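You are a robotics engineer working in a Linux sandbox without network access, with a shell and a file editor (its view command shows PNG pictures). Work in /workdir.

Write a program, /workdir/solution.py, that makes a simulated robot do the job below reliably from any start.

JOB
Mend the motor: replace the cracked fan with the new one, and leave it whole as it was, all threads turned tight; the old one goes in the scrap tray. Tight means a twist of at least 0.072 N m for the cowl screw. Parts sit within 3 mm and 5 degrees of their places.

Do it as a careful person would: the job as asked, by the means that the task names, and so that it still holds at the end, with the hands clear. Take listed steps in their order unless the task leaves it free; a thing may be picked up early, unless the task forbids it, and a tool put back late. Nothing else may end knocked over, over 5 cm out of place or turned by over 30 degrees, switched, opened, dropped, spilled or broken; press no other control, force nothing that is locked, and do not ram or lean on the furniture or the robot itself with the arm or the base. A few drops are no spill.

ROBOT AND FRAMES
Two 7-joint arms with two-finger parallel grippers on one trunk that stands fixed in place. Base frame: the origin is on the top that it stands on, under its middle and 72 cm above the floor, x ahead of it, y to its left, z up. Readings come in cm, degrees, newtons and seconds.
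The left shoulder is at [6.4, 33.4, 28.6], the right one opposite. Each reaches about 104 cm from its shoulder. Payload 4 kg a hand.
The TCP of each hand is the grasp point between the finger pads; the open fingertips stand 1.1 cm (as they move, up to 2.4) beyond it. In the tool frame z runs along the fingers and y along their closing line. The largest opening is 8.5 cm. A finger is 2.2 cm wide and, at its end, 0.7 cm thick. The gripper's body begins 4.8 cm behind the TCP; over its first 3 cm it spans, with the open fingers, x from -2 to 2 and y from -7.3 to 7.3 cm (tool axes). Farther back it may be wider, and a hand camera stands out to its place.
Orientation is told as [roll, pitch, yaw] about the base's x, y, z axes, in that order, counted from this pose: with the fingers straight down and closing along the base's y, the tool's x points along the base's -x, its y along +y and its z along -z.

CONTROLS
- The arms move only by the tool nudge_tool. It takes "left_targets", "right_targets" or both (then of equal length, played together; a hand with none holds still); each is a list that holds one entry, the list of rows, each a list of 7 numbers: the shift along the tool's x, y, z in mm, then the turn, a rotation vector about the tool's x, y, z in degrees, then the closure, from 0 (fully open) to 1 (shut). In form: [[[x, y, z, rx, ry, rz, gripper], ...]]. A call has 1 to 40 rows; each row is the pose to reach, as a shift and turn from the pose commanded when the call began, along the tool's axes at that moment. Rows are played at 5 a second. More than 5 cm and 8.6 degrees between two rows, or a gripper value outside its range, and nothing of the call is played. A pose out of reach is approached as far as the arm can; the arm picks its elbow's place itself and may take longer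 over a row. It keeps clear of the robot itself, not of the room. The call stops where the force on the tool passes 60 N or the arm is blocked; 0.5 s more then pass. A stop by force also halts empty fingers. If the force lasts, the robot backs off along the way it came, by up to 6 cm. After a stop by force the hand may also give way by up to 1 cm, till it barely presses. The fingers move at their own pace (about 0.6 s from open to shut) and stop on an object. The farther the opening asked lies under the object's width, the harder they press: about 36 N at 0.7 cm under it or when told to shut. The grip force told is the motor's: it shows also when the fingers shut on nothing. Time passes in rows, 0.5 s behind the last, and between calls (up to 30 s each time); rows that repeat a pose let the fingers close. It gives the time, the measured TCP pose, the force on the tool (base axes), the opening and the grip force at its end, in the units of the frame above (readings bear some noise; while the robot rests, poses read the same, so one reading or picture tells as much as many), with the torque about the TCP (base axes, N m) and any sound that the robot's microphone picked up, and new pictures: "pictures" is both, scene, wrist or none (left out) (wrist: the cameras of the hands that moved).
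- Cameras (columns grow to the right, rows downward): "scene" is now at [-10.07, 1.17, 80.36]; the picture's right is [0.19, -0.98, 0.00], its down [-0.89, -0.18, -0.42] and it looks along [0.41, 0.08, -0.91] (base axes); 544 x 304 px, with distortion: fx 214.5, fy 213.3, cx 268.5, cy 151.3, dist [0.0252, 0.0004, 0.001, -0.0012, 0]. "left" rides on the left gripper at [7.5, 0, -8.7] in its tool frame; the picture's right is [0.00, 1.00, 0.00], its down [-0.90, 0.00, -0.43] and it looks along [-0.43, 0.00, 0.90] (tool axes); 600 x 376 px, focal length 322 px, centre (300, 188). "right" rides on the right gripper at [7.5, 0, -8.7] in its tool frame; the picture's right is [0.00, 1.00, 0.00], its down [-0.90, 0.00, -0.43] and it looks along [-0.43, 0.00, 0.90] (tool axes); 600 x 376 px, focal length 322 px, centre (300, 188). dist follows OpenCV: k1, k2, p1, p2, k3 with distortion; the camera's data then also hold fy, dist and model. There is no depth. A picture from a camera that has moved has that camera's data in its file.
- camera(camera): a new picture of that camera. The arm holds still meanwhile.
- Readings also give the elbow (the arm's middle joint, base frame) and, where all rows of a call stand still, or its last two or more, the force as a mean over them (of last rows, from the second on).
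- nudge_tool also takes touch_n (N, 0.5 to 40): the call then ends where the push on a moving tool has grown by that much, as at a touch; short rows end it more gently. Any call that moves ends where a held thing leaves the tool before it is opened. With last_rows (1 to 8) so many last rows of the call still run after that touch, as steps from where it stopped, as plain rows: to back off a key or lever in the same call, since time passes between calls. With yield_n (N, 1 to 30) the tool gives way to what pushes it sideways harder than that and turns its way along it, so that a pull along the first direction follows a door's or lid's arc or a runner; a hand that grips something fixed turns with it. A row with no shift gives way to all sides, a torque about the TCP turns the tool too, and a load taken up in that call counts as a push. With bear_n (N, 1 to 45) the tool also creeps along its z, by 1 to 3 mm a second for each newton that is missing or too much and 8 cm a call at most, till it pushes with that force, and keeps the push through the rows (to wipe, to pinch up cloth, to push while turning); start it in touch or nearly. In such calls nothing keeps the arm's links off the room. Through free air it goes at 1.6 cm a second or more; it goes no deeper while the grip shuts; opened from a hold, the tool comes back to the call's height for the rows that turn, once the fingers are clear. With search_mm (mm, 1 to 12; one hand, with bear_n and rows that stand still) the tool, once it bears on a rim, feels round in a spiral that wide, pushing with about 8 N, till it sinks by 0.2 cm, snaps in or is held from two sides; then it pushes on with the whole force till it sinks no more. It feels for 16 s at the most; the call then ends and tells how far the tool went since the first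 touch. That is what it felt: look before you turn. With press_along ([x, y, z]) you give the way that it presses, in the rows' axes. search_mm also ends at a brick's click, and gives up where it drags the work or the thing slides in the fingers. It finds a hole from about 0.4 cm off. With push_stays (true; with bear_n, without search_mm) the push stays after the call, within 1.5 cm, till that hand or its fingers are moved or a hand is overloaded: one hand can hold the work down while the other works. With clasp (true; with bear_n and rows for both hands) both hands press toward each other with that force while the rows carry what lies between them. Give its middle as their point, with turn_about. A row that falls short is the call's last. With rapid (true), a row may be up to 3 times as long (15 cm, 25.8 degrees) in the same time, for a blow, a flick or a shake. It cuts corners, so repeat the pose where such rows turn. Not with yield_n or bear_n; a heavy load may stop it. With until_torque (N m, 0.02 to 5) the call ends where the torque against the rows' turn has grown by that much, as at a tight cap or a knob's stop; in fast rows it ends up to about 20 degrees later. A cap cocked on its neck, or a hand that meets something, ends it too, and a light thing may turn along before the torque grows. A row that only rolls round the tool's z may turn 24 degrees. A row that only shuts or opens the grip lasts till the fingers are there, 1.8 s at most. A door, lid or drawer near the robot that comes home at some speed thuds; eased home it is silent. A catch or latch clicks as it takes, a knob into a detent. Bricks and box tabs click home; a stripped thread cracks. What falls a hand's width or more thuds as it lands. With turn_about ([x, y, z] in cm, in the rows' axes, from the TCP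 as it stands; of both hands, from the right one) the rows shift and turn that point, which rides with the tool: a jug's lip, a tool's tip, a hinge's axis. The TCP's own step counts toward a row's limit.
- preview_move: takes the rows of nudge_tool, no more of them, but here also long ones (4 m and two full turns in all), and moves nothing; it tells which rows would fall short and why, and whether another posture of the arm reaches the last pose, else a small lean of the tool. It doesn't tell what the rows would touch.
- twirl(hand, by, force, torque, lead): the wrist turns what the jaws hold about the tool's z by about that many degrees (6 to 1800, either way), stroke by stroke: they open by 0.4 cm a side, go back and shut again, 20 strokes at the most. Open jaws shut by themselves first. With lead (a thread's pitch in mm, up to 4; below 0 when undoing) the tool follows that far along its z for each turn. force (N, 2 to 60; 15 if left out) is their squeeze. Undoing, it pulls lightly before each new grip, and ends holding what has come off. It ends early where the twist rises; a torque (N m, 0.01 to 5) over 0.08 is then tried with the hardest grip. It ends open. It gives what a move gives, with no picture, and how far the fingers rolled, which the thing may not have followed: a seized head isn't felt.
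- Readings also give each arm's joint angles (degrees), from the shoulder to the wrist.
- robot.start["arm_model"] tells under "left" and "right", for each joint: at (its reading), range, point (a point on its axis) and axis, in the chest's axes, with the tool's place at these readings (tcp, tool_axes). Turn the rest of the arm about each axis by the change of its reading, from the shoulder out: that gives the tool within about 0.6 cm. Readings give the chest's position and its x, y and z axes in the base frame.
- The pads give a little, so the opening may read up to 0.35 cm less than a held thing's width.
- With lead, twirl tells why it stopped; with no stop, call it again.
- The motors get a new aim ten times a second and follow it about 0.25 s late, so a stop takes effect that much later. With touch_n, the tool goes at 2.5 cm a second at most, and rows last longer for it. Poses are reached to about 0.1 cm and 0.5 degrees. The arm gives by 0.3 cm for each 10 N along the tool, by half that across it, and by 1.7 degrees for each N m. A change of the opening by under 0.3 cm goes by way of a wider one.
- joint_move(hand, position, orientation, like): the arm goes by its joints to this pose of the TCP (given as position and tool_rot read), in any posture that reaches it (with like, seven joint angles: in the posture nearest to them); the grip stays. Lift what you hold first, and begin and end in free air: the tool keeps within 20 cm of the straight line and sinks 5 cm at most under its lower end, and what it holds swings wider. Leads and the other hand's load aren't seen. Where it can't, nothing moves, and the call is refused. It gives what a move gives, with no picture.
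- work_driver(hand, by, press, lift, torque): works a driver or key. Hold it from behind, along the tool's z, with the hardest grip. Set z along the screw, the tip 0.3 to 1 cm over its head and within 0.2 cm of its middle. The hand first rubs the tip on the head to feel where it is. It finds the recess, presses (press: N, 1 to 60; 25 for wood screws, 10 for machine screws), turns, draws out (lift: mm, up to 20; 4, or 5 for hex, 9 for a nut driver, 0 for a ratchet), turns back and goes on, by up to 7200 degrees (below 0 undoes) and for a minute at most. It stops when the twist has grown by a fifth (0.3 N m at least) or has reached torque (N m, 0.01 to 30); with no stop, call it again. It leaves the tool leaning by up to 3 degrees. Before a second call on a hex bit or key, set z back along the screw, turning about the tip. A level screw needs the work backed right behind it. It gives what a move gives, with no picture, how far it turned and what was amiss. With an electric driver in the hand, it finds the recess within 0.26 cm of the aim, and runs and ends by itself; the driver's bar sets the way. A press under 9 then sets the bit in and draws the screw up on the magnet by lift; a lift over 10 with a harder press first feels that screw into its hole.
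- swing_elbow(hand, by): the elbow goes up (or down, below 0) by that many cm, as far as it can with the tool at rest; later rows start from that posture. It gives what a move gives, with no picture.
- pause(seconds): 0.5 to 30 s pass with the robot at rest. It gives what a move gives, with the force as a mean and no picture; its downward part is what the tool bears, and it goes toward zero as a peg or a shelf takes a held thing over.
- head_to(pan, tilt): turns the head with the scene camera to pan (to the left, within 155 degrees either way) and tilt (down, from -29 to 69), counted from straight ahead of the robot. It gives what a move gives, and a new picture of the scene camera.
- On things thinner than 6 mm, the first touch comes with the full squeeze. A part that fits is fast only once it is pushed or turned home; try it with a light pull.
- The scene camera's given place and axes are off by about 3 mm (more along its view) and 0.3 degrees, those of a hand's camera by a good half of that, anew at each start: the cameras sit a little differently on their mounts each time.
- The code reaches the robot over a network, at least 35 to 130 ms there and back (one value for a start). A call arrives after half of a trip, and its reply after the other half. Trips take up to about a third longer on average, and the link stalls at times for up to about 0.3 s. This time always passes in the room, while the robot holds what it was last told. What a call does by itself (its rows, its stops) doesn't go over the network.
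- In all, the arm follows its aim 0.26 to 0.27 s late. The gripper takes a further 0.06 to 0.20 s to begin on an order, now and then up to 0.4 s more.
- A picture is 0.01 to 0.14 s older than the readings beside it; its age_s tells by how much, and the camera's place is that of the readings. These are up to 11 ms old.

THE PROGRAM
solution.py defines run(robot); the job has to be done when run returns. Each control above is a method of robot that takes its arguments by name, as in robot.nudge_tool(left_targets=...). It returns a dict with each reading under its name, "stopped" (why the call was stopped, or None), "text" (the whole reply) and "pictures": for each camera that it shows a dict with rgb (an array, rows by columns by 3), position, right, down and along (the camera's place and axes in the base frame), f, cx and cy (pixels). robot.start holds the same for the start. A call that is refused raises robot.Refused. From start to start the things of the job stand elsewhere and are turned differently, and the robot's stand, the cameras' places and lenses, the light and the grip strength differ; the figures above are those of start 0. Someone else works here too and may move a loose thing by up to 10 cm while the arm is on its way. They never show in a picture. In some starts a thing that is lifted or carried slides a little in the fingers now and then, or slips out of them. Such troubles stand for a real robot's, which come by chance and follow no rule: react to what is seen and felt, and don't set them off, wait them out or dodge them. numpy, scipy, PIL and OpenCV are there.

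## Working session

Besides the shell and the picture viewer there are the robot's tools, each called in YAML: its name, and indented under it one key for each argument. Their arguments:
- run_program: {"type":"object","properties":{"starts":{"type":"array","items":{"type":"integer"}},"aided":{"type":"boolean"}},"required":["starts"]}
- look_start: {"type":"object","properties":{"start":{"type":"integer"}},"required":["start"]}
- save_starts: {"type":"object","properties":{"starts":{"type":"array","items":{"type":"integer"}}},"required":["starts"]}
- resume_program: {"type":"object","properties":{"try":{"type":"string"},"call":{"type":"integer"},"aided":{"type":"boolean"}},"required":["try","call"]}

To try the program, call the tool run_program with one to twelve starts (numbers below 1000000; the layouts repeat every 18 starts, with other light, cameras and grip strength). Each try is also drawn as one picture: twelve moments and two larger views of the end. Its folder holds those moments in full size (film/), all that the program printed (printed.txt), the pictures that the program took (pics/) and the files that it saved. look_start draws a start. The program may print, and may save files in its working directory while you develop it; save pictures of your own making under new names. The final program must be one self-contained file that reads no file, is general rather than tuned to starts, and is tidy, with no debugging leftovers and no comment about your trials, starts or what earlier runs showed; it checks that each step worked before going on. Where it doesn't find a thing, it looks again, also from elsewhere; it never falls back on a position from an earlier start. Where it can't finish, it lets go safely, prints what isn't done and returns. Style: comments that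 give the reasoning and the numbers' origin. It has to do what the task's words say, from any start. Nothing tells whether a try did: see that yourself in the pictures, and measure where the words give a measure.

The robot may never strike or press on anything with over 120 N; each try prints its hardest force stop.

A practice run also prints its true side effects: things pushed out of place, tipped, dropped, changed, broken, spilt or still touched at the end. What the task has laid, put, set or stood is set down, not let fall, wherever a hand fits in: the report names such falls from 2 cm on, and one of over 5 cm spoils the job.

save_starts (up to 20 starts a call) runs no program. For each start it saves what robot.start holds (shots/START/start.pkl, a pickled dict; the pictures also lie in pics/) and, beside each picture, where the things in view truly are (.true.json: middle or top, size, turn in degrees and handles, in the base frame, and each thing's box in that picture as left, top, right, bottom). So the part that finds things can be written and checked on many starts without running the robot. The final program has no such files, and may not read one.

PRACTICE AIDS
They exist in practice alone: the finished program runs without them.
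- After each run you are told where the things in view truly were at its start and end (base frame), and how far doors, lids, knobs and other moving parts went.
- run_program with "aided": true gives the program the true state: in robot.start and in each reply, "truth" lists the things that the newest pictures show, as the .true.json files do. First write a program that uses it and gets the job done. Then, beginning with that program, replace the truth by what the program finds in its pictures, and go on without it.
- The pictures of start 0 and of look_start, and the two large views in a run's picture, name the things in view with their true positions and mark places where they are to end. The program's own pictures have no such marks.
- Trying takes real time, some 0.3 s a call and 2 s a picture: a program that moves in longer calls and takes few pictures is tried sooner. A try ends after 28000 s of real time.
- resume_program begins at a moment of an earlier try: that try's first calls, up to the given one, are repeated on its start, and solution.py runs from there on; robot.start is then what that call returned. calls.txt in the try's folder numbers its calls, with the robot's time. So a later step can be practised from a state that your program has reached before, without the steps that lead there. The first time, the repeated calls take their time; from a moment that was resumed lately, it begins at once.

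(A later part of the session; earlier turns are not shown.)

```bash
cd /workdir; sed -n '331,$p' src/e_job.py; cat src/f_run.py; cat dev/log.py
```

```text
        reached = arm.pose @ arm.grip
        if reached.p[2] > pose.p[2] + 0.8:
            arm.rise(above, 2.0)
            return False
        self.release(arm, standing(reached.p * [1, 1, 0], reached.heading))
        return True

    def put_aside(self, arm):
        for _ in range(3):
            spot = self.free_spot(arm)
            if self.set_down(arm, self.over(arm, spot, 2.5)[0], 2.5):
                return
            self.bench.bare[apart(self.bench.cells, spot) < 5] = False
        raise Trouble('there is no free place on the bench')

    def insert(self, arm, seat, above):
        """Lowers the load, which has been brought so many cm over its seat, till it is home. Where
        it is held up, the hand feels round for the way in, or else measures and aims anew."""
        kind = arm.load

        def short():
            return arm.pose(arm.grip.p)[2] - seat.p[2]
        for _ in range(4):
            self.aim(arm, seat, above)
            arm.feel(-UP * (above + 0.5), 4.0)
            if short() > 0.25:
                # Feeling round would sweep the cowl's loose screws over. The driver runs from a
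                # push of 7 N on, its own 3 N included.
                if kind is not COWL:
                    arm.bear(3.0 if kind is DRIVER else 6.0, 5, search_mm=3)
                arm.feel(-UP * (short() + 0.5), 4.0)
            if short() <= 0.35:
                return self.release(arm, seat)
            arm.rise(above - short(), 0.5)
            self.check_grip(arm)
        raise Trouble(f"the {kind.name} doesn't go home")

    def free_spot(self, arm):
        """A bare place near the motor where the arm is at ease, with room for the cowl (6.8 cm
        from its middle to its ears' ends) and for the hand over it."""
        bench = self.bench
        heights = bench.heights()
        room, tall = bench.room(~bench.bare | (heights > 0)), bench.room(heights > 10)
        reach = apart(bench.cells, arm.shoulder)
        score = 5 * np.minimum(room, 8.5) + 1.5 * np.minimum(tall, 11) - 0.3 * apart(bench.cells, self.motor.p)
        score -= 20 * np.maximum(7.3 - room, 0)
        score -= 0.3 * np.maximum(np.abs(arm.bearing(bench.cells)) - 100, 0)
        score -= 3 * (np.maximum(25 - reach, 0) + np.maximum(reach - 62, 0))
        score -= 3 * np.maximum(19 - apart(bench.cells, self.trunk), 0)
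        score -= 3 * np.maximum(22 - apart(bench.cells, self.other(arm).shoulder), 0)
        return bench.cells[np.unravel_index(score.argmax(), score.shape)]

    def after_slip(self, arm):
        """The load has left the fingers. It is looked for under the place where that was noticed."""
        kind, fallen = arm.load, arm.pose @ arm.grip
        print(f'The {kind.name} slipped out of the fingers; picking it up again.')
        self.release(arm, standing(fallen.p * [1, 1, 0], fallen.heading))
        self.dropped.add(kind)
        self.locate(kind, arm)


# ------------------------------------------------------------------------------------- the job

class Job(Workplace):
    """The screws are only undone till they are free. They stay in the cowl's ears and travel with
    it, so they can't get lost and are back over their holes when the cowl is."""

    def survey(self):
        self.pictures = [Picture(self.robot.start['pictures']['scene'])]
        self.bench.add(self.pictures[0])
        self.pictures += self.look_round()[:2]
        self.locate(MOTOR)
        for side in (1, -1):    # the terminal box is on one of these sides
            self.bench.things[f'box {side}'] = (self.motor([0, 7 * side, 0]), 5.0, 13.0)
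        driver = max((spot for picture in self.pictures for spot in spots(picture, DRIVER.looks, self.motor.p, 60)),
                     key=lambda spot: spot[0], default=(0, self.motor.p))[1]
        self.calibrate(self.hand_for(self.motor.p + UP * 17, driver + UP * 19))
        # Nothing is taken apart before all that is needed has been seen.
        views = self.pictures[-6:]
        for kind in (DRIVER, NEW_FAN, TRAY):
            pose = next(filter(None, (kind.find(picture, self.motor.p, 60) for picture in views)), None)
            if pose:
                self.note(kind, pose)
            else:
                self.locate(kind)
        for kind in (COWL, OLD_FAN):
            self.note(kind, self.motor.shifted(UP * kind.seat))

    # The driver.

    def take_driver(self):
        screws = self.motor([[SCREW_OUT, 0, 32], [-SCREW_OUT, 0, 32]])
        arm = self.hand_for(self.where[DRIVER]([0, 0, DRIVER.grip_height]), *screws)
        picture = self.take(arm, DRIVER)
        self.find_stand(picture, self.where[DRIVER]([0, 0, STAND_TOP - DRIVER.foot]), self.where[DRIVER].heading)
        return arm, picture

    def find_stand(self, picture, near, heading):
        """The stand's hole leaves the bit only 0.15 cm of play, so it is measured whenever the
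        bit hangs over it. The driver goes back turned as it was."""
        hole, share = STAND_HOLE.place(picture, [Pose(near * [1, 1, 0])], 25, (1, 1, 0, 0, 0, 0))
        self.stand = standing((hole.p if share > 0.7 else near * [1, 1, 0]) + UP * DRIVER.foot, heading)
        self.bench.things['stand'] = (self.stand.p, 6.2, STAND_TOP)

    def stow_driver(self, arm):
        # From 10 cm up the bit doesn't hide the hole.
        self.find_stand(self.bring(arm, self.stand, 10.0), self.stand.p, self.stand.heading)
        self.insert(arm, self.stand, STAND_TOP + 0.2)
        if not DRIVER.find(self.look(arm), self.stand.p, 2):
            raise Trouble("the driver doesn't stand in its stand")

    def set_way(self, arm, picture, inward):
        """The hand that holds the driver can't reach its bar, and the other hand has no room
        there. So the bar's end is pushed against the end of a lug, which is as high as the bar
        when the bit's tip is 1.8 cm over the bench."""
        for _ in range(5):
            seen = way_bar(picture, arm.pose @ arm.grip)
            if not seen:
                arm.rise(4.0)       # for another background
                picture = self.check_grip(arm)
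                continue
            drives_in, end = seen
            if drives_in == inward:
                return
            # The bar sticks out to 3.2 cm from the axis and has 1 cm to go; it starts 0.8 cm off.
            outward = [side * self.motor.R[:, 0] for side in (1, -1)]
            starts = [standing(self.motor.p + out * (LUG_END + 4.0) + UP * 1.8, angle_of(-out * end) - 90)
                      for out in outward]
            choice = self.discomfort(arm, [start @ arm.grip.inverse() for start in starts]).argmin()
            self.bring(arm, starts[choice], 1.5)
            self.aim(arm, starts[choice], 0.0)
            arm.feel(-outward[choice] * 1.9, 9.0)
            arm.move(starts[choice].shifted(UP * 0.5) @ arm.grip.inverse())
            picture = self.check_grip(arm)
        raise Trouble("the driver's way bar doesn't go over")

    def tip_height(self, arm):
        return arm.pose(arm.grip.p)[2]

    def onto_screw(self, arm, side, top):
        """Sets the bit into the screw's recess with a push too light to start the driver. The
        bit finds the recess from 0.26 cm off."""
        pose = self.holding(arm, self.motor([side * SCREW_OUT, 0, top]), self.motor.heading + np.arange(0, 360, 30))
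        self.bring(arm, pose, 3.6)
        self.aim(arm, pose, 0.6)
        arm.bear(6.0, 5)

    def off_screw(self, arm):
        arm.bear(1.0, 3)
        arm.rise(1.0, 0.25)
        arm.rise(4.0)

    def undo(self, arm, side):
        """A push of 12 N runs the driver. The screw rises by 0.4 cm and then turns on the spot."""
        start = None
        for _ in range(3):
            self.onto_screw(arm, side, SCREW_TOP)
            arm.bear(12.0, 3)
            start = min(start or np.inf, self.tip_height(arm))
            arm.bear(12.0, 30)
            height = self.tip_height(arm)
            self.off_screw(arm)
            if height > min(start + 0.25, SCREW_TOP + 0.3):
                return
        raise Trouble("a cowl screw doesn't come undone")

    def tighten(self, arm, side):
        """Runs the screw in till the twist is 0.15 N m, twice the 0.072 asked, and stops before
        the bit cams out. Only rows that turn are watched for a twist, so they roll a little.
        A second run, which has to stop at once, and the head's height prove that it is tight."""
        for _ in range(3):
            self.onto_screw(arm, side, SCREW_TOP + 0.5)
            stops = [arm.bear(12.0, rows, 0.2, until_torque=0.15)['stopped'] for rows in (40, 20)]
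            tight = 'torque' in (stops[1] or '') and self.tip_height(arm) < SCREW_TOP + 0.15
            self.off_screw(arm)
            if tight:
                return
        raise Trouble("a cowl screw doesn't get tight")

    # The steps. Each can be begun anew after a slip.

    def loosen_screws(self):
        arm, picture = self.take_driver()
        self.set_way(arm, picture, inward=False)
        for side in (1, -1):
            self.undo(arm, side)
        self.stow_driver(arm)

    def remove_cowl(self):
        if apart(self.where[COWL].p, self.motor.p) > 14:
            return      # it has slipped onto the bench, and may as well stay there
        arm = self.hand_for(self.motor.p + UP * 17)
        self.look_down(arm, self.free_spot(arm), 26.0)
        try:
            self.take(arm, COWL)
        except Stuck:
            self.loosen_screws()
            self.take(arm, COWL)
        self.put_aside(arm)

    def scrap_old_fan(self):
        above = TRAY_HEIGHT + 1.5
        for _ in range(3):
            arm = self.hand_for(self.where[OLD_FAN]([0, 0, 4]), self.where[TRAY].p + UP * 4, fine=False)
            self.take(arm, OLD_FAN)
            for _ in range(3):
                pose, picture = self.over(arm, self.where[TRAY].p * [1, 1, 0] + UP * TRAY_FLOOR, above)
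                # The tray may have been moved meanwhile. Its walls leave the fan 2.4 cm of play.
                _, share = TRAY.shape.place(picture, [self.where[TRAY]], 12, TRAY.give)
                if share > 0.4 and self.set_down(arm, pose, above):
                    break
                self.locate(TRAY, arm)
            else:
                raise Trouble("the cracked fan doesn't go into the tray")
            if any(score > 0.3 for score, _ in spots(self.look(arm), FAN_IN_TRAY, self.where[OLD_FAN].p, 4)):
                return
        raise Trouble("the cracked fan isn't seen in the tray")

    def right_screws(self, arm, picture):
        """While the cowl stands on the bench, its screws stand on their tips, and one may topple
        and jam in its ear. Rocking the lifted cowl lets it slide back in."""
        for _ in range(3):
            if screws_stand(picture, arm.pose @ arm.grip, hanging_free=True):
                return
            level = arm.pose
            arm.move(*[level @ Pose(R=rotation(12 * direction(a))) for a in range(0, 360, 90)], level)
            picture = self.check_grip(arm)

    def mount(self, kind, above):
        """Puts a part on the motor, either way round, from so many cm over its seat."""
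        # The fan has more play on its shaft than the job allows, so its turn is checked closely.
        for attempt, turn in enumerate((2.5, 2.5, 3.5, 4.5)):
            arm = self.hand_for(self.motor.p + UP * 17, self.where[kind]([0, 0, kind.grip_height]))
            picture = self.take(arm, kind)
            if kind is COWL:
                self.right_screws(arm, picture)
            seat = self.holding(arm, self.motor.p + UP * kind.seat, self.motor.heading + np.array([0, 180]))
            self.bring(arm, seat, above)
            self.insert(arm, seat, above)
            picture = self.look(arm)
            seen = self.sight(kind, picture, seat.p, 8)
            # If the screws look wrong time and again, tightening them will tell.
            if seen and is_home(seen, seat, turn):
                if kind is not COWL or attempt >= 2 or screws_stand(picture, seen, hanging_free=False):
                    return
            self.note(kind, seen or seat)
        raise Trouble(f"the {kind.name} doesn't sit right")

    def fit_new_fan(self):
        self.mount(NEW_FAN, 2.7)    # 0.5 cm over the shaft's end

    def refit_cowl(self):
        self.mount(COWL, 3.8)       # the screws' tips pass over the fan's hub

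    def tighten_screws(self):
        arm, picture = self.take_driver()
        self.set_way(arm, picture, inward=True)
        for side in (1, -1):
            self.tighten(arm, side)
        self.set_way(arm, self.check_grip(arm), inward=False)      # as it was found
        self.stow_driver(arm)
        seen = self.sight(COWL, self.look_down(arm, self.motor.p, 28.0), self.motor.p, 5)
        if not (seen and is_home(seen, self.motor.shifted(UP * COWL.seat))):
            raise Trouble("the cowl doesn't sit right")

    def persist(self, step):
        """Begins a step anew after each slip, and once after any other trouble."""
        second_chance = True
        for _ in range(6):
            try:
                return step()
            except Slipped as slip:
                self.after_slip(slip.arm)
            except (Trouble, self.robot.Refused) as trouble:
                if not second_chance:
                    raise
                print(f'Trying again, as {trouble}.')
                second_chance = False
                self.let_go()
        raise Trouble('the part keeps slipping out of the fingers')

    def let_go(self):
        """Puts away what a hand still holds. Failing that, it is let go where it touches down."""
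        for arm in self.arms:
            try:
                if arm.load:
                    arm.follow([arm.pose.shifted(UP * 5)], 1.0)
                    (self.stow_driver if arm.load is DRIVER else self.put_aside)(arm)
            except (Trouble, Slipped, self.robot.Refused):
                if arm.load:
                    depth, opening = arm.pose(arm.grip.p)[2], arm.load.opening
                    arm.load = None
                    arm.feel(-UP * (depth + 0.5), 4.0, 0.5)
                    arm.open_to(opening)
            arm.follow([arm.pose.shifted(UP * np.clip(35 - arm.pose.p[2], 0, 12))], 2.0)


def run(robot):
    job = Job(robot)
    steps = [('find the motor, the driver, the new fan and the tray', job.survey),
             ('undo the cowl screws', job.loosen_screws),
             ('take the cowl off', job.remove_cowl),
             ('put the cracked fan in the scrap tray', job.scrap_old_fan),
             ('fit the new fan', job.fit_new_fan),
             ('put the cowl back', job.refit_cowl),
             ('tighten the cowl screws and put the driver back', job.tighten_screws)]
    for number, (_, step) in enumerate(steps):
        try:
            job.persist(step)
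        except (Trouble, Slipped, robot.Refused) as trouble:
            print(f'Stopped: {trouble}. Not done:', '; '.join(name for name, _ in steps[number:]))
            job.let_go()
            return
    print('The motor is mended, and the cracked fan is in the scrap tray.')


import pickle, traceback, time
np.set_printoptions(precision=2, suppress=True, linewidth=200)
def _f(pose): return 'None' if pose is None else '%s h%.1f l%s' % (pose.p, pose.heading, pose.lean[:2])
def _wrap(cls, name, text):
    inner = getattr(cls, name)
    def outer(self, *a, **k):
        t = time.process_time()
        r = inner(self, *a, **k)
        s = text(self, r, *a, **k)
        if s: print('    ' + s + (' (%.1fs)' % (time.process_time() - t) if time.process_time() - t > 1.5 else ''))
        return r
    setattr(cls, name, outer)
_Job = Job
class Job(_Job):
    n = 0; T = {}
    def call(self, control, **a):
        r = _Job.call(self, control, **a)
        for t in r.get('truth', []): self.T[t['name']] = t
        if control in ('camera', 'head_to'):
            cam = a.get('camera', 'scene'); self.n += 1
            arm = {x.name: x for x in self.arms}.get(cam)
            tag = '<'.join(f.name for f in traceback.extract_stack()[::-1] if f.name not in ('call', 'look', 'outer', 'run', 'persist', '<module>', '_run') and 'solution' in f.filename)[:60]
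            pickle.dump(dict(tag=tag, cam=cam, data=r['pictures'][cam], truth=r.get('truth'), T=dict(self.T), mount=None if arm is None else arm.mount,
                             read={k: v for k, v in self.readings.items() if k not in ('pictures', 'truth', 'text')},
                             where={k.name: (v.p, v.R) for k, v in self.where.items()}, load=arm and arm.load and arm.load.name,
                             grip=None if arm is None or arm.grip is None else (arm.grip.p, arm.grip.R)), open('p%03d.pkl' % self.n, 'wb'))
            print('%3d %3.0fs %s %s' % (self.n, self.readings['time_s'], cam[0], tag), *([arm.pose.p.round(1), 'q', arm.read('joint angles').round().astype(int)] if arm else []))
        if control == 'joint_move': print('    straightened', a['hand'], np.round(r[a['hand'] + '_joint angles']))
        if control == 'swing_elbow': print('    elbow up', np.round(r[a['hand'] + '_joint angles']))
        if r.get('stopped'):
            arm = self.arms['right_targets' in a]
            print('    stop:', r['stopped'][:90], arm.pose.p, arm.read('contact_force'))
        odd = [l[:200] for l in r.get('text', '').split('\n') if any(w in l for w in ('reach', 'short', 'sound', 'heard', 'felt', 'search'))]
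        if odd: print('    !!', control, odd)
        return r
_wrap(Kind, 'fitted', lambda s, r, *a: None)
_wrap(Kind, 'find', lambda s, r, p, near, within: 'find %s near %s: %s' % (s.name, np.round(near[:2], 1), _f(r)))
_wrap(Kind, 'fallen', lambda s, r, p, near, within: 'fallen %s near %s: %s' % (s.name, np.round(near[:2], 1), _f(r)))
_wrap(Shape, 'place', lambda s, r, p, poses, reach, *a: 'tray check %.2f' % r[1] if s is TRAY.shape and reach == 12 and len(poses) == 1 else None)
_wrap(Kind, 'on_motor', lambda s, r, p, m: 'on_motor %s: %s' % (s.name, _f(r and m.inverse() @ r)))
_wrap(Kind, 'held', lambda s, r, p, h, g: 'held %s: %s' % (s.name, _f(r and g.inverse() @ r)))
_wrap(Workplace, 'calibrate', lambda s, r, arm: 'calibrated %s mount %s motor %s' % (arm.name, arm.mount, _f(s.motor)))
_wrap(Workplace, 'free_spot', lambda s, r, arm: 'free spot %s' % r)
_wrap(_Job, 'find_stand', lambda s, r, *a: 'stand %s' % _f(s.motor.inverse() @ s.stand))
_wrap(Arm, 'bear', lambda s, r, n, rows, *a, **k: 'bear %s x%d tip %s' % (n, rows, s.job.motor.inverse()(s.pose(s.grip.p))) if n > 1 else None)
_wrap(Arm, 'shut', lambda s, r: 'shut %.2f' % r)
_wb = way_bar
def way_bar(p, d):
    r = _wb(p, d); print('    way', r); return r
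_ss = screws_stand
def screws_stand(*a, **k):
    r = _ss(*a, **k); print('    screws stand', r or None); return r
_persist = _Job.persist
def persist(self, step):
    print('==', step.__name__)
    try: return _persist(self, step)
    except Exception:
        print(traceback.format_exc()[-900:]); print(self.readings['text'][-700:])
        for a in self.arms: self.look(a)
        raise
    finally:
        h = self.bench.heights(); cv2.imwrite('map_%s.png' % step.__name__, np.hstack([self.bench.bare * 255, h * 9]).astype(np.uint8))
_Job.persist = persist
_run = run
def run(robot):
    import io, contextlib, sys
    buf = io.StringIO()
    class Tee:
        def write(s, x): buf.write(x); f.write(x); f.flush()
        def flush(s): pass
    with open('log.txt', 'w') as f, contextlib.redirect_stdout(Tee()):
        try: _run(robot)
        except Exception: print(traceback.format_exc()[-1200:])
    L = buf.getvalue().strip().split('\n')
    print('\n'.join([l[:200] for l in L[:-1] if any(w in l for w in ('slipped out of the fingers;', 'Stopped', 'Trying', 'DROP', 'TRUE', 'FAILED', 'TAKEN'))] + [L[-1][:200]]))
```

```bash
cd /workdir; cat dev/res.py; echo ------; cat dev/s7.py; echo ------; cat dev/s8.py; echo -----; cat dev/s9.py; echo; cat dev/odd.py; ls runs | tail -30
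```

```text
def restore(robot, folder, n):
    job = Job(robot); job.n = 100
    kinds = {k.name: k for k in (MOTOR, COWL, NEW_FAN, OLD_FAN, DRIVER, TRAY)}
    arms = {a.name: a for a in job.arms}
    class A:
        def __init__(s, d): s.d = d; s.mount = d['mount']
        def read(s, k): return s.d['read'][s.d['cam'] + '_' + k]
    for i in range(1, n + 1):
        d = pickle.load(open('%s/p%03d.pkl' % (folder, i), 'rb'))
        if not d['load']: job.bench.add(Picture(d['data'], None if d['cam'] == 'scene' else A(d)))
        if d['cam'] != 'scene' and np.any(d['mount']): arms[d['cam']].mount = d['mount']; arms[d['cam']].calibrated = True
    for name, (p, R) in d['where'].items():
        if name in kinds: job.note(kinds[name], Pose(p, R))
    for side in (1, -1): job.bench.things[f'box {side}'] = (job.motor([0, 7 * side, 0]), 5.0, 13.0)
    arm = arms[d['cam']]
    job.stand = standing(job.where[DRIVER].p * [1, 1, 0] + UP * 0.8, job.where[DRIVER].heading)
    job.bench.things['stand'] = (job.stand.p, 6.2, STAND_TOP)
    for a in job.arms: a.closure = 1 - a.read('width') / WIDEST if a.read('width') < 8.4 else 0.0
    if d['load']:
        arm.load, arm.grip, arm.closure = kinds[d['load']], Pose(*d['grip']), 1.0
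        job.bench.things.pop(d['load'], None)
        job.check_grip(arm)
    return job, arm
def truth(job, arm, *names):
    r = job.call('camera', camera=arm.name)
    for t in r.get('truth', []):
        if any(n in t['name'] for n in names): print('      T', t['name'], job.motor.inverse()(t['centre']), 'yaw', t['yaw'], 'tilt', t.get('tilt'))
def _run(robot):
    job, arm = restore(robot, FOLDER, NUMBER)
    snippet(job, arm)
------
def tl(job):
    return [t.get('tilt') for t in job.readings.get('truth', []) if t['name'] == 'cowl screw']
def tt(job, tag):
    print('TRUE', tag, tl(job), [(t['name'][:8], t['centre'], t['yaw'], t.get('tilt')) for t in job.readings.get('truth', []) if t['name'] in ('fan cowl', 'electric cross screwdriver')])
def snippet(job, arm):
    top = job.where[DRIVER]([0, 0, DRIVER.height]); print('TRUE top', top)
    for i in range(4):
        pose = job.holding(arm, top - UP * 3.1, range(0, 360, 15))
        job.bring(arm, pose, 4.5); job.aim(arm, pose, 4.5); tt(job, 'over')
        arm.feel(-UP * 6.0, 2.0, 0.4); reached = arm.pose @ arm.grip; print('TRUE reached', reached.p, arm.read('contact_force'))
        job.release(arm, standing(reached.p, reached.heading)); pic = job.look(arm); tt(job, 'released')
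        job.call('pause', seconds=20); tt(job, 'later')
        seen, share = COWL.best_fit(pic, [job.where[COWL]], 0.8, (0.5, 0.5, 0.3, 3, 3, 10)); print('TRUE seen', _f(seen), share)
        job.note(COWL, seen)
        grasp = min(job.grasps(arm, COWL), key=lambda p: abs(wrap(p.heading - arm.pose.heading)))
        arm.feel(grasp.p - arm.pose.p, 8.0, 0.5); arm.settle(grasp); arm.shut(); tt(job, 'gripped')
        arm.load, arm.grip = COWL, arm.pose.inverse() @ job.where[COWL]
        arm.feel(UP * 5.0, 12.0, 0.5); job.bench.forget('cowl'); job.check_grip(arm); tt(job, 'lifted')
------
def sc(job):
    out = []
    for t in job.readings.get('truth', []):
        if t['name'] == 'cowl screw':
            p = job.motor.inverse()(t['centre']); out.append((np.sign(p[0]), '%+.2f %+.2f %.1f t%d' % (abs(p[0]) - 5.8, p[1], p[2], t['tilt'])))
    return ' ; '.join(s for _, s in sorted(out))
def snippet(job, arm):
    rng = np.random.default_rng(2)
    seat = job.holding(arm, job.motor.p + UP * COWL.seat, job.motor.heading + np.array([0, 180]))
    job.bring(arm, seat, 3.8)
    for i in range(40):
        stride = (0.2, 0.5)[i % 2]
        off = np.r_[rng.normal(0, 0.0 if i < 12 else 0.1, 2), 0]
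        job.aim(arm, seat.shifted(job.motor.R @ off), 2.0)
        if i % 10 == 0: job.look(arm)
        arm.feel(-UP * 2.5, 4.0, stride)
        at = job.motor.inverse() @ arm.pose @ arm.grip
        s = 'I %d v%.1f off %s at %s h%.1f F%s | %s' % (i, stride, off[:2], at.p, wrap(at.heading, 180), arm.read('contact_force'), sc(job))
        if at.p[2] > 12.65:
            arm.feel(-UP * 0.8, 4.0); s += ' || again %.2f %s' % (arm.pose(arm.grip.p)[2], sc(job))
        arm.rise(2.0, 0.5)
        print(s, '| up', [t['tilt'] for t in job.readings['truth'] if t['name'] == 'cowl screw'])
        if any(t['tilt'] > 25 for t in job.readings['truth'] if t['name'] == 'cowl screw'): print('FAILED', i); job.look(arm); break
-----
def snippet(job, arm):
    arm.rise(4)
    arm.nudge([[0, 0, 5, 0, 0, 0]]); ref = arm.pose
    def e():
        m = ref.inverse() @ arm.pose
        return '%+.2f %+.2f %+.2f | %+.2f %+.2f | %s' % (*m.p, *m([0, 0, 6.7])[:2], np.round(rotation_vector(m.R), 2))
    for rep in range(2):
        for i in range(12):
            arm.nudge([[0, 0, 1, 0, 0, 0]]); print('E', rep, i, e())
        for i in range(3):
            arm.nudge([[0, 0, 0, 0, 0, 0]]); print('E zero', e())
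        arm.nudge([[0, 0, -17, 0, 0, 0]]); arm.nudge([[0, 0, 5, 0, 0, 0]]); print('E back', e())
    for i in range(4):
        arm.nudge([[0, 0, 4 * k, 0, 0, 0] for k in (1, 2, 3)]); print('E long', e())
        arm.nudge([[0, 0, -17, 0, 0, 0]]); arm.nudge([[0, 0, 5, 0, 0, 0]]); print('E back', e())

import sys,re,glob
for f in sorted(glob.glob(f'/workdir/runs/{sys.argv[1]}_start*/log.txt'),key=lambda f:int(re.findall(r'start(\d+)',f)[0])):
    out=[]; last=''; step=''; n=0
    for l in open(f):
        l=l.rstrip()
        if l.startswith('=='): step=l[3:9]
        m=re.match(r' *(\d+) +(\d+)s (\w) (\S*)',l)
        if m and not l.startswith('    '): last=m.group(1)+m.group(3); 
        m=re.match(r'    held (.*): \[(.*?)\] h(\S+) l\[(.*?)\]',l)
        if m:
            p=[float(x) for x in m.group(2).split()]; a=[float(x) for x in m.group(4).split()]+[float(m.group(3))]
            if max(map(abs,p))>0.3 or max(map(abs,a))>2.5: out.append(f'{last} held {m.group(1)} {p} {a}')
        elif 'None' in l and (step!='survey' or 'motor' in l): out.append(last+' '+l.strip()[:50])
        elif 'swing_elbow' in l: pass
        elif 'slipped' in l or 'Stopped' in l or 'Trying' in l: out.append(last+' '+l[:70])
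        elif '!!' in l and 'click' not in l: out.append(last+' '+l.strip()[3:190])
        elif 'stop:' in l and 'as much as was asked' not in l and 'torque grew' not in l: out.append(last+' '+l.strip()[:150])
        elif 'straightened' in l: out.append(last+' str')
        elif re.match(r'    bear (3|6).0 x5',l):
            t=[float(x) for x in l.split('[')[1].split(']')[0].split()]; n+=1
            if abs(abs(t[0])-5.8)>0.22 or abs(t[1])>0.22 or n>4: out.append(last+' '+l.strip())
        elif 'on_motor' in l:
            m=re.search(r'\[(.*?)\] h(\S+) l\[(.*?)\]',l); p=[float(x) for x in m.group(1).split()]
            if abs((float(m.group(2))+90)%180-90)>2 or max(map(abs,p[:2]))>0.2: out.append(last+' '+l.strip())
    print(f.split('/')[-2][4:],'|',' | '.join(out))
027_start35
027_start37
027_start38
027_start39
027_start40
027_start41
027_start42
027_start43
028_start33
029_start10
030_start10
031_start42
031_start43
031_start44
031_start45
031_start46
031_start47
031_start48
031_start49
031_start50
031_start51
031_start52
031_start53
032_start26
033_start26
034_start26
035_start26
036_start26
037_start26
038_start26
```

```bash
cd /workdir; cat runs/035_start26/log.txt | cut -c1-200 | head -80; cat dev/pk.py
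```

```text
101 171s l check_grip<restore [44.6 19.  23.4] q [  7  19 -16  98   6  63  19]
    held cowl: [ 0.11 -0.02 -0.  ] h-0.2 l[0.67 0.37] (2.4s)
TRUE top [58.68 43.09 22.7 ]
102 178s l check_grip<bring<snippet [58.8 43.1 30. ] q [-9 32  2 64 -1 84 -3]
    held cowl: [-0.08 -0.   -0.05] h-0.1 l[ 0.88 -0.14]
TRUE over [2, 2] [('fan cowl', [58.6, 43.1, 26.4], 105.0, 2), ('electric', [58.5, 42.9, 15.9], 45.0, 2)]
    stop: stopped in row 15 (left hand): the force on the tool changed by as much as was asked; the  [58.58 42.98 25.55] [-0.1 -0.1 -0.9]
TRUE reached [58.74 43.04 19.59] [-0.1 -0.1 -0.9]
103 190s l snippet [58.3 42.8 31.6] q [-10  30   2  65  -1  84  -4]
TRUE released [1, 1] [('fan cowl', [58.6, 43.0, 21.9], 105.0, 1), ('electric', [58.5, 43.0, 15.9], 15.0, 1)]
TRUE later [1, 1] [('fan cowl', [58.6, 43.0, 21.9], 105.0, 1), ('electric', [58.5, 43.0, 15.9], 15.0, 1)]
TRUE seen [58.64 43.05 19.5 ] h105.0 l[-0.01  0.42] 0.6480446927374302
    shut 2.81
TRUE gripped [1, 1] [('fan cowl', [58.6, 43.1, 21.9], 105.0, 1), ('electric', [58.4, 43.1, 15.9], 15.0, 1)]
104 220s l check_grip<snippet [58.7 42.9 30.5] q [-9 32  3 63 -1 85 -4]
    held cowl: [ 0.04 -0.03  0.03] h-0.1 l[-0.16  0.32]
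TRUE lifted [1, 1] [('fan cowl', [58.7, 42.9, 26.9], 105.0, 1), ('electric', [58.4, 43.1, 15.9], 15.0, 1)]
105 222s l check_grip<bring<snippet [58.7 43.2 30.1] q [-10  32   3  64  -1  84  -3]
    held cowl: [0.03 0.01 0.02] h0.0 l[ 0.17 -0.05]
TRUE over [1, 1] [('fan cowl', [58.7, 43.1, 26.4], 105.0, 1), ('electric', [58.4, 43.1, 15.9], 15.0, 1)]
    stop: stopped in row 14 (left hand): the force on the tool changed by as much as was asked; the  [58.91 43.01 25.49] [-0.5 -0.3 -0.4]
TRUE reached [58.88 43.06 19.57] [-0.5 -0.3 -0.4]
106 228s l snippet [58.8 43.2 31.6] q [-10  32   3  61  -1  87  -3]
TRUE released [2, 2] [('fan cowl', [58.8, 43.0, 21.9], 99.0, 2), ('electric', [58.3, 43.1, 15.9], -56.0, 2)]
TRUE later [2, 2] [('fan cowl', [58.8, 43.0, 21.9], 99.0, 2), ('electric', [58.3, 43.1, 15.9], -56.0, 2)]
TRUE seen [58.92 43.05 19.56] h-80.5 l[-0.33 -0.22] 0.6927374301675978
    shut 2.81
TRUE gripped [2, 2] [('fan cowl', [58.8, 43.0, 21.9], 99.0, 2), ('electric', [58.3, 43.1, 15.9], -56.0, 2)]
107 259s l check_grip<snippet [58.9 43.  30.7] q [-10  32   1  63  -1  85   2]
    held cowl: [-0.06 -0.07 -0.  ] h-0.1 l[0.05 0.25]
TRUE lifted [2, 2] [('fan cowl', [58.9, 43.0, 27.0], 99.0, 2), ('electric', [58.3, 43.1, 15.9], -56.0, 2)]
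108 261s l check_grip<bring<snippet [58.7 42.9 30. ] q [-10  32   2  64  -2  84  -3]
    held cowl: [ 0.02 -0.02 -0.  ] h0.0 l[-0.17  0.09]
TRUE over [1, 1] [('fan cowl', [58.7, 43.1, 26.4], 105.0, 1), ('electric', [58.3, 43.1, 15.9], -56.0, 2)]
    stop: stopped in row 15 (left hand): the force on the tool changed by as much as was asked; the  [58.84 43.03 25.52] [ 0.3 -0.2  0.4]
TRUE reached [58.81 43.03 19.53] [ 0.3 -0.2  0.4]
109 269s l snippet [58.8 43.1 31.6] q [-10  32   3  61  -2  87  -3]
TRUE released [1, 1] [('fan cowl', [58.8, 42.9, 21.9], 95.0, 1), ('electric', [58.5, 43.0, 15.9], -128.0, 1)]
TRUE later [1, 1] [('fan cowl', [58.8, 42.9, 21.9], 95.0, 1), ('electric', [58.5, 43.0, 15.9], -128.0, 1)]
TRUE seen [58.84 43.   19.54] h94.7 l[0.11 0.13] 0.65
    shut 2.80
TRUE gripped [1, 1] [('fan cowl', [58.8, 43.0, 21.9], 95.0, 1), ('electric', [58.4, 43.1, 15.9], -128.0, 1)]
110 300s l check_grip<snippet [58.9 43.  30.5] q [-10  32   0  62   0  85   6]
    held cowl: [ 0.09 -0.03 -0.02] h-0.0 l[-0.1   0.02]
TRUE lifted [1, 1] [('fan cowl', [58.8, 43.0, 26.9], 95.0, 1), ('electric', [58.4, 43.1, 15.9], -128.0, 1)]
111 303s l check_grip<bring<snippet [58.6 43.2 30. ] q [-10  32   3  64  -1  84  -3]
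    held cowl: [-0.02  0.01  0.01] h-0.1 l[0.36 0.  ]
TRUE over [1, 1] [('fan cowl', [58.6, 43.1, 26.5], 105.0, 1), ('electric', [58.4, 43.1, 15.9], -128.0, 1)]
    stop: stopped in row 15 (left hand): the force on the tool changed by as much as was asked; the  [58.71 42.79 25.5 ] [0.5 0.5 0.8]
TRUE reached [58.71 42.85 19.55] [0.5 0.5 0.8]
112 311s l snippet [58.8 43.  31.5] q [-9 32  3 62 -1 86 -3]
TRUE released [1, 1] [('fan cowl', [58.5, 43.0, 21.9], 105.0, 1), ('electric', [58.4, 43.1, 15.9], 153.0, 1)]
TRUE later [1, 1] [('fan cowl', [58.5, 43.0, 21.9], 105.0, 1), ('electric', [58.4, 43.1, 15.9], 153.0, 1)]
TRUE seen [58.51 43.03 19.55] h104.6 l[-0.13  0.15] 0.7078651685393258
    shut 2.79
TRUE gripped [1, 1] [('fan cowl', [58.5, 43.1, 21.9], 105.0, 1), ('electric', [58.4, 43.1, 15.9], 153.0, 1)]
113 341s l check_grip<snippet [58.6 43.  30.5] q [-9 32  3 64 -1 85 -3]
    held cowl: [0.01 0.   0.  ] h-0.0 l[-0.16  0.11]
TRUE lifted [2, 2] [('fan cowl', [58.5, 43.0, 26.8], 105.0, 2), ('electric', [58.4, 43.1, 15.9], 153.0, 1)]
import pickle,glob,sys,cv2,numpy as np
def load(run,tag=None):
    out=[]
    for f in sorted(glob.glob(f'/workdir/runs/{run}/p[0-9]*.pkl')):
        d=pickle.load(open(f,'rb')); d['file']=f.split('/')[-2].replace('_start','s')+'/'+f[-7:-4]
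        if tag is None or d['tag'].startswith(tag): out.append(d)
    return out
def sheet(ims,cols,out='/workdir/v/a.png'):
    ims=list(ims)
    while len(ims)%cols: ims.append(ims[0]*0)
    cv2.imwrite(out,np.vstack([np.hstack(ims[i:i+cols]) for i in range(0,len(ims),cols)]))
def bgr(d,g=0.75): return np.ascontiguousarray((255*(d['data']['rgb'][:,:,::-1]/255.)**g).astype(np.uint8))
def label(im,t): cv2.putText(im,t,(3,12),0,0.42,(0,255,255),1); return im
if __name__=='__main__':
    ds=load(sys.argv[1]); sc=float(sys.argv[2]); cols=int(sys.argv[3])
    if len(sys.argv)>4:
        ids=[int(x) for x in sys.argv[4].split(',')]; ds=[d for d in ds if int(d['file'][-3:]) in ids]
    sheet([label(cv2.resize(bgr(d),(int(600*sc),int(376*sc)),interpolation=cv2.INTER_AREA),d['file'][-3:]+' '+d['tag']) for d in ds],cols)
```

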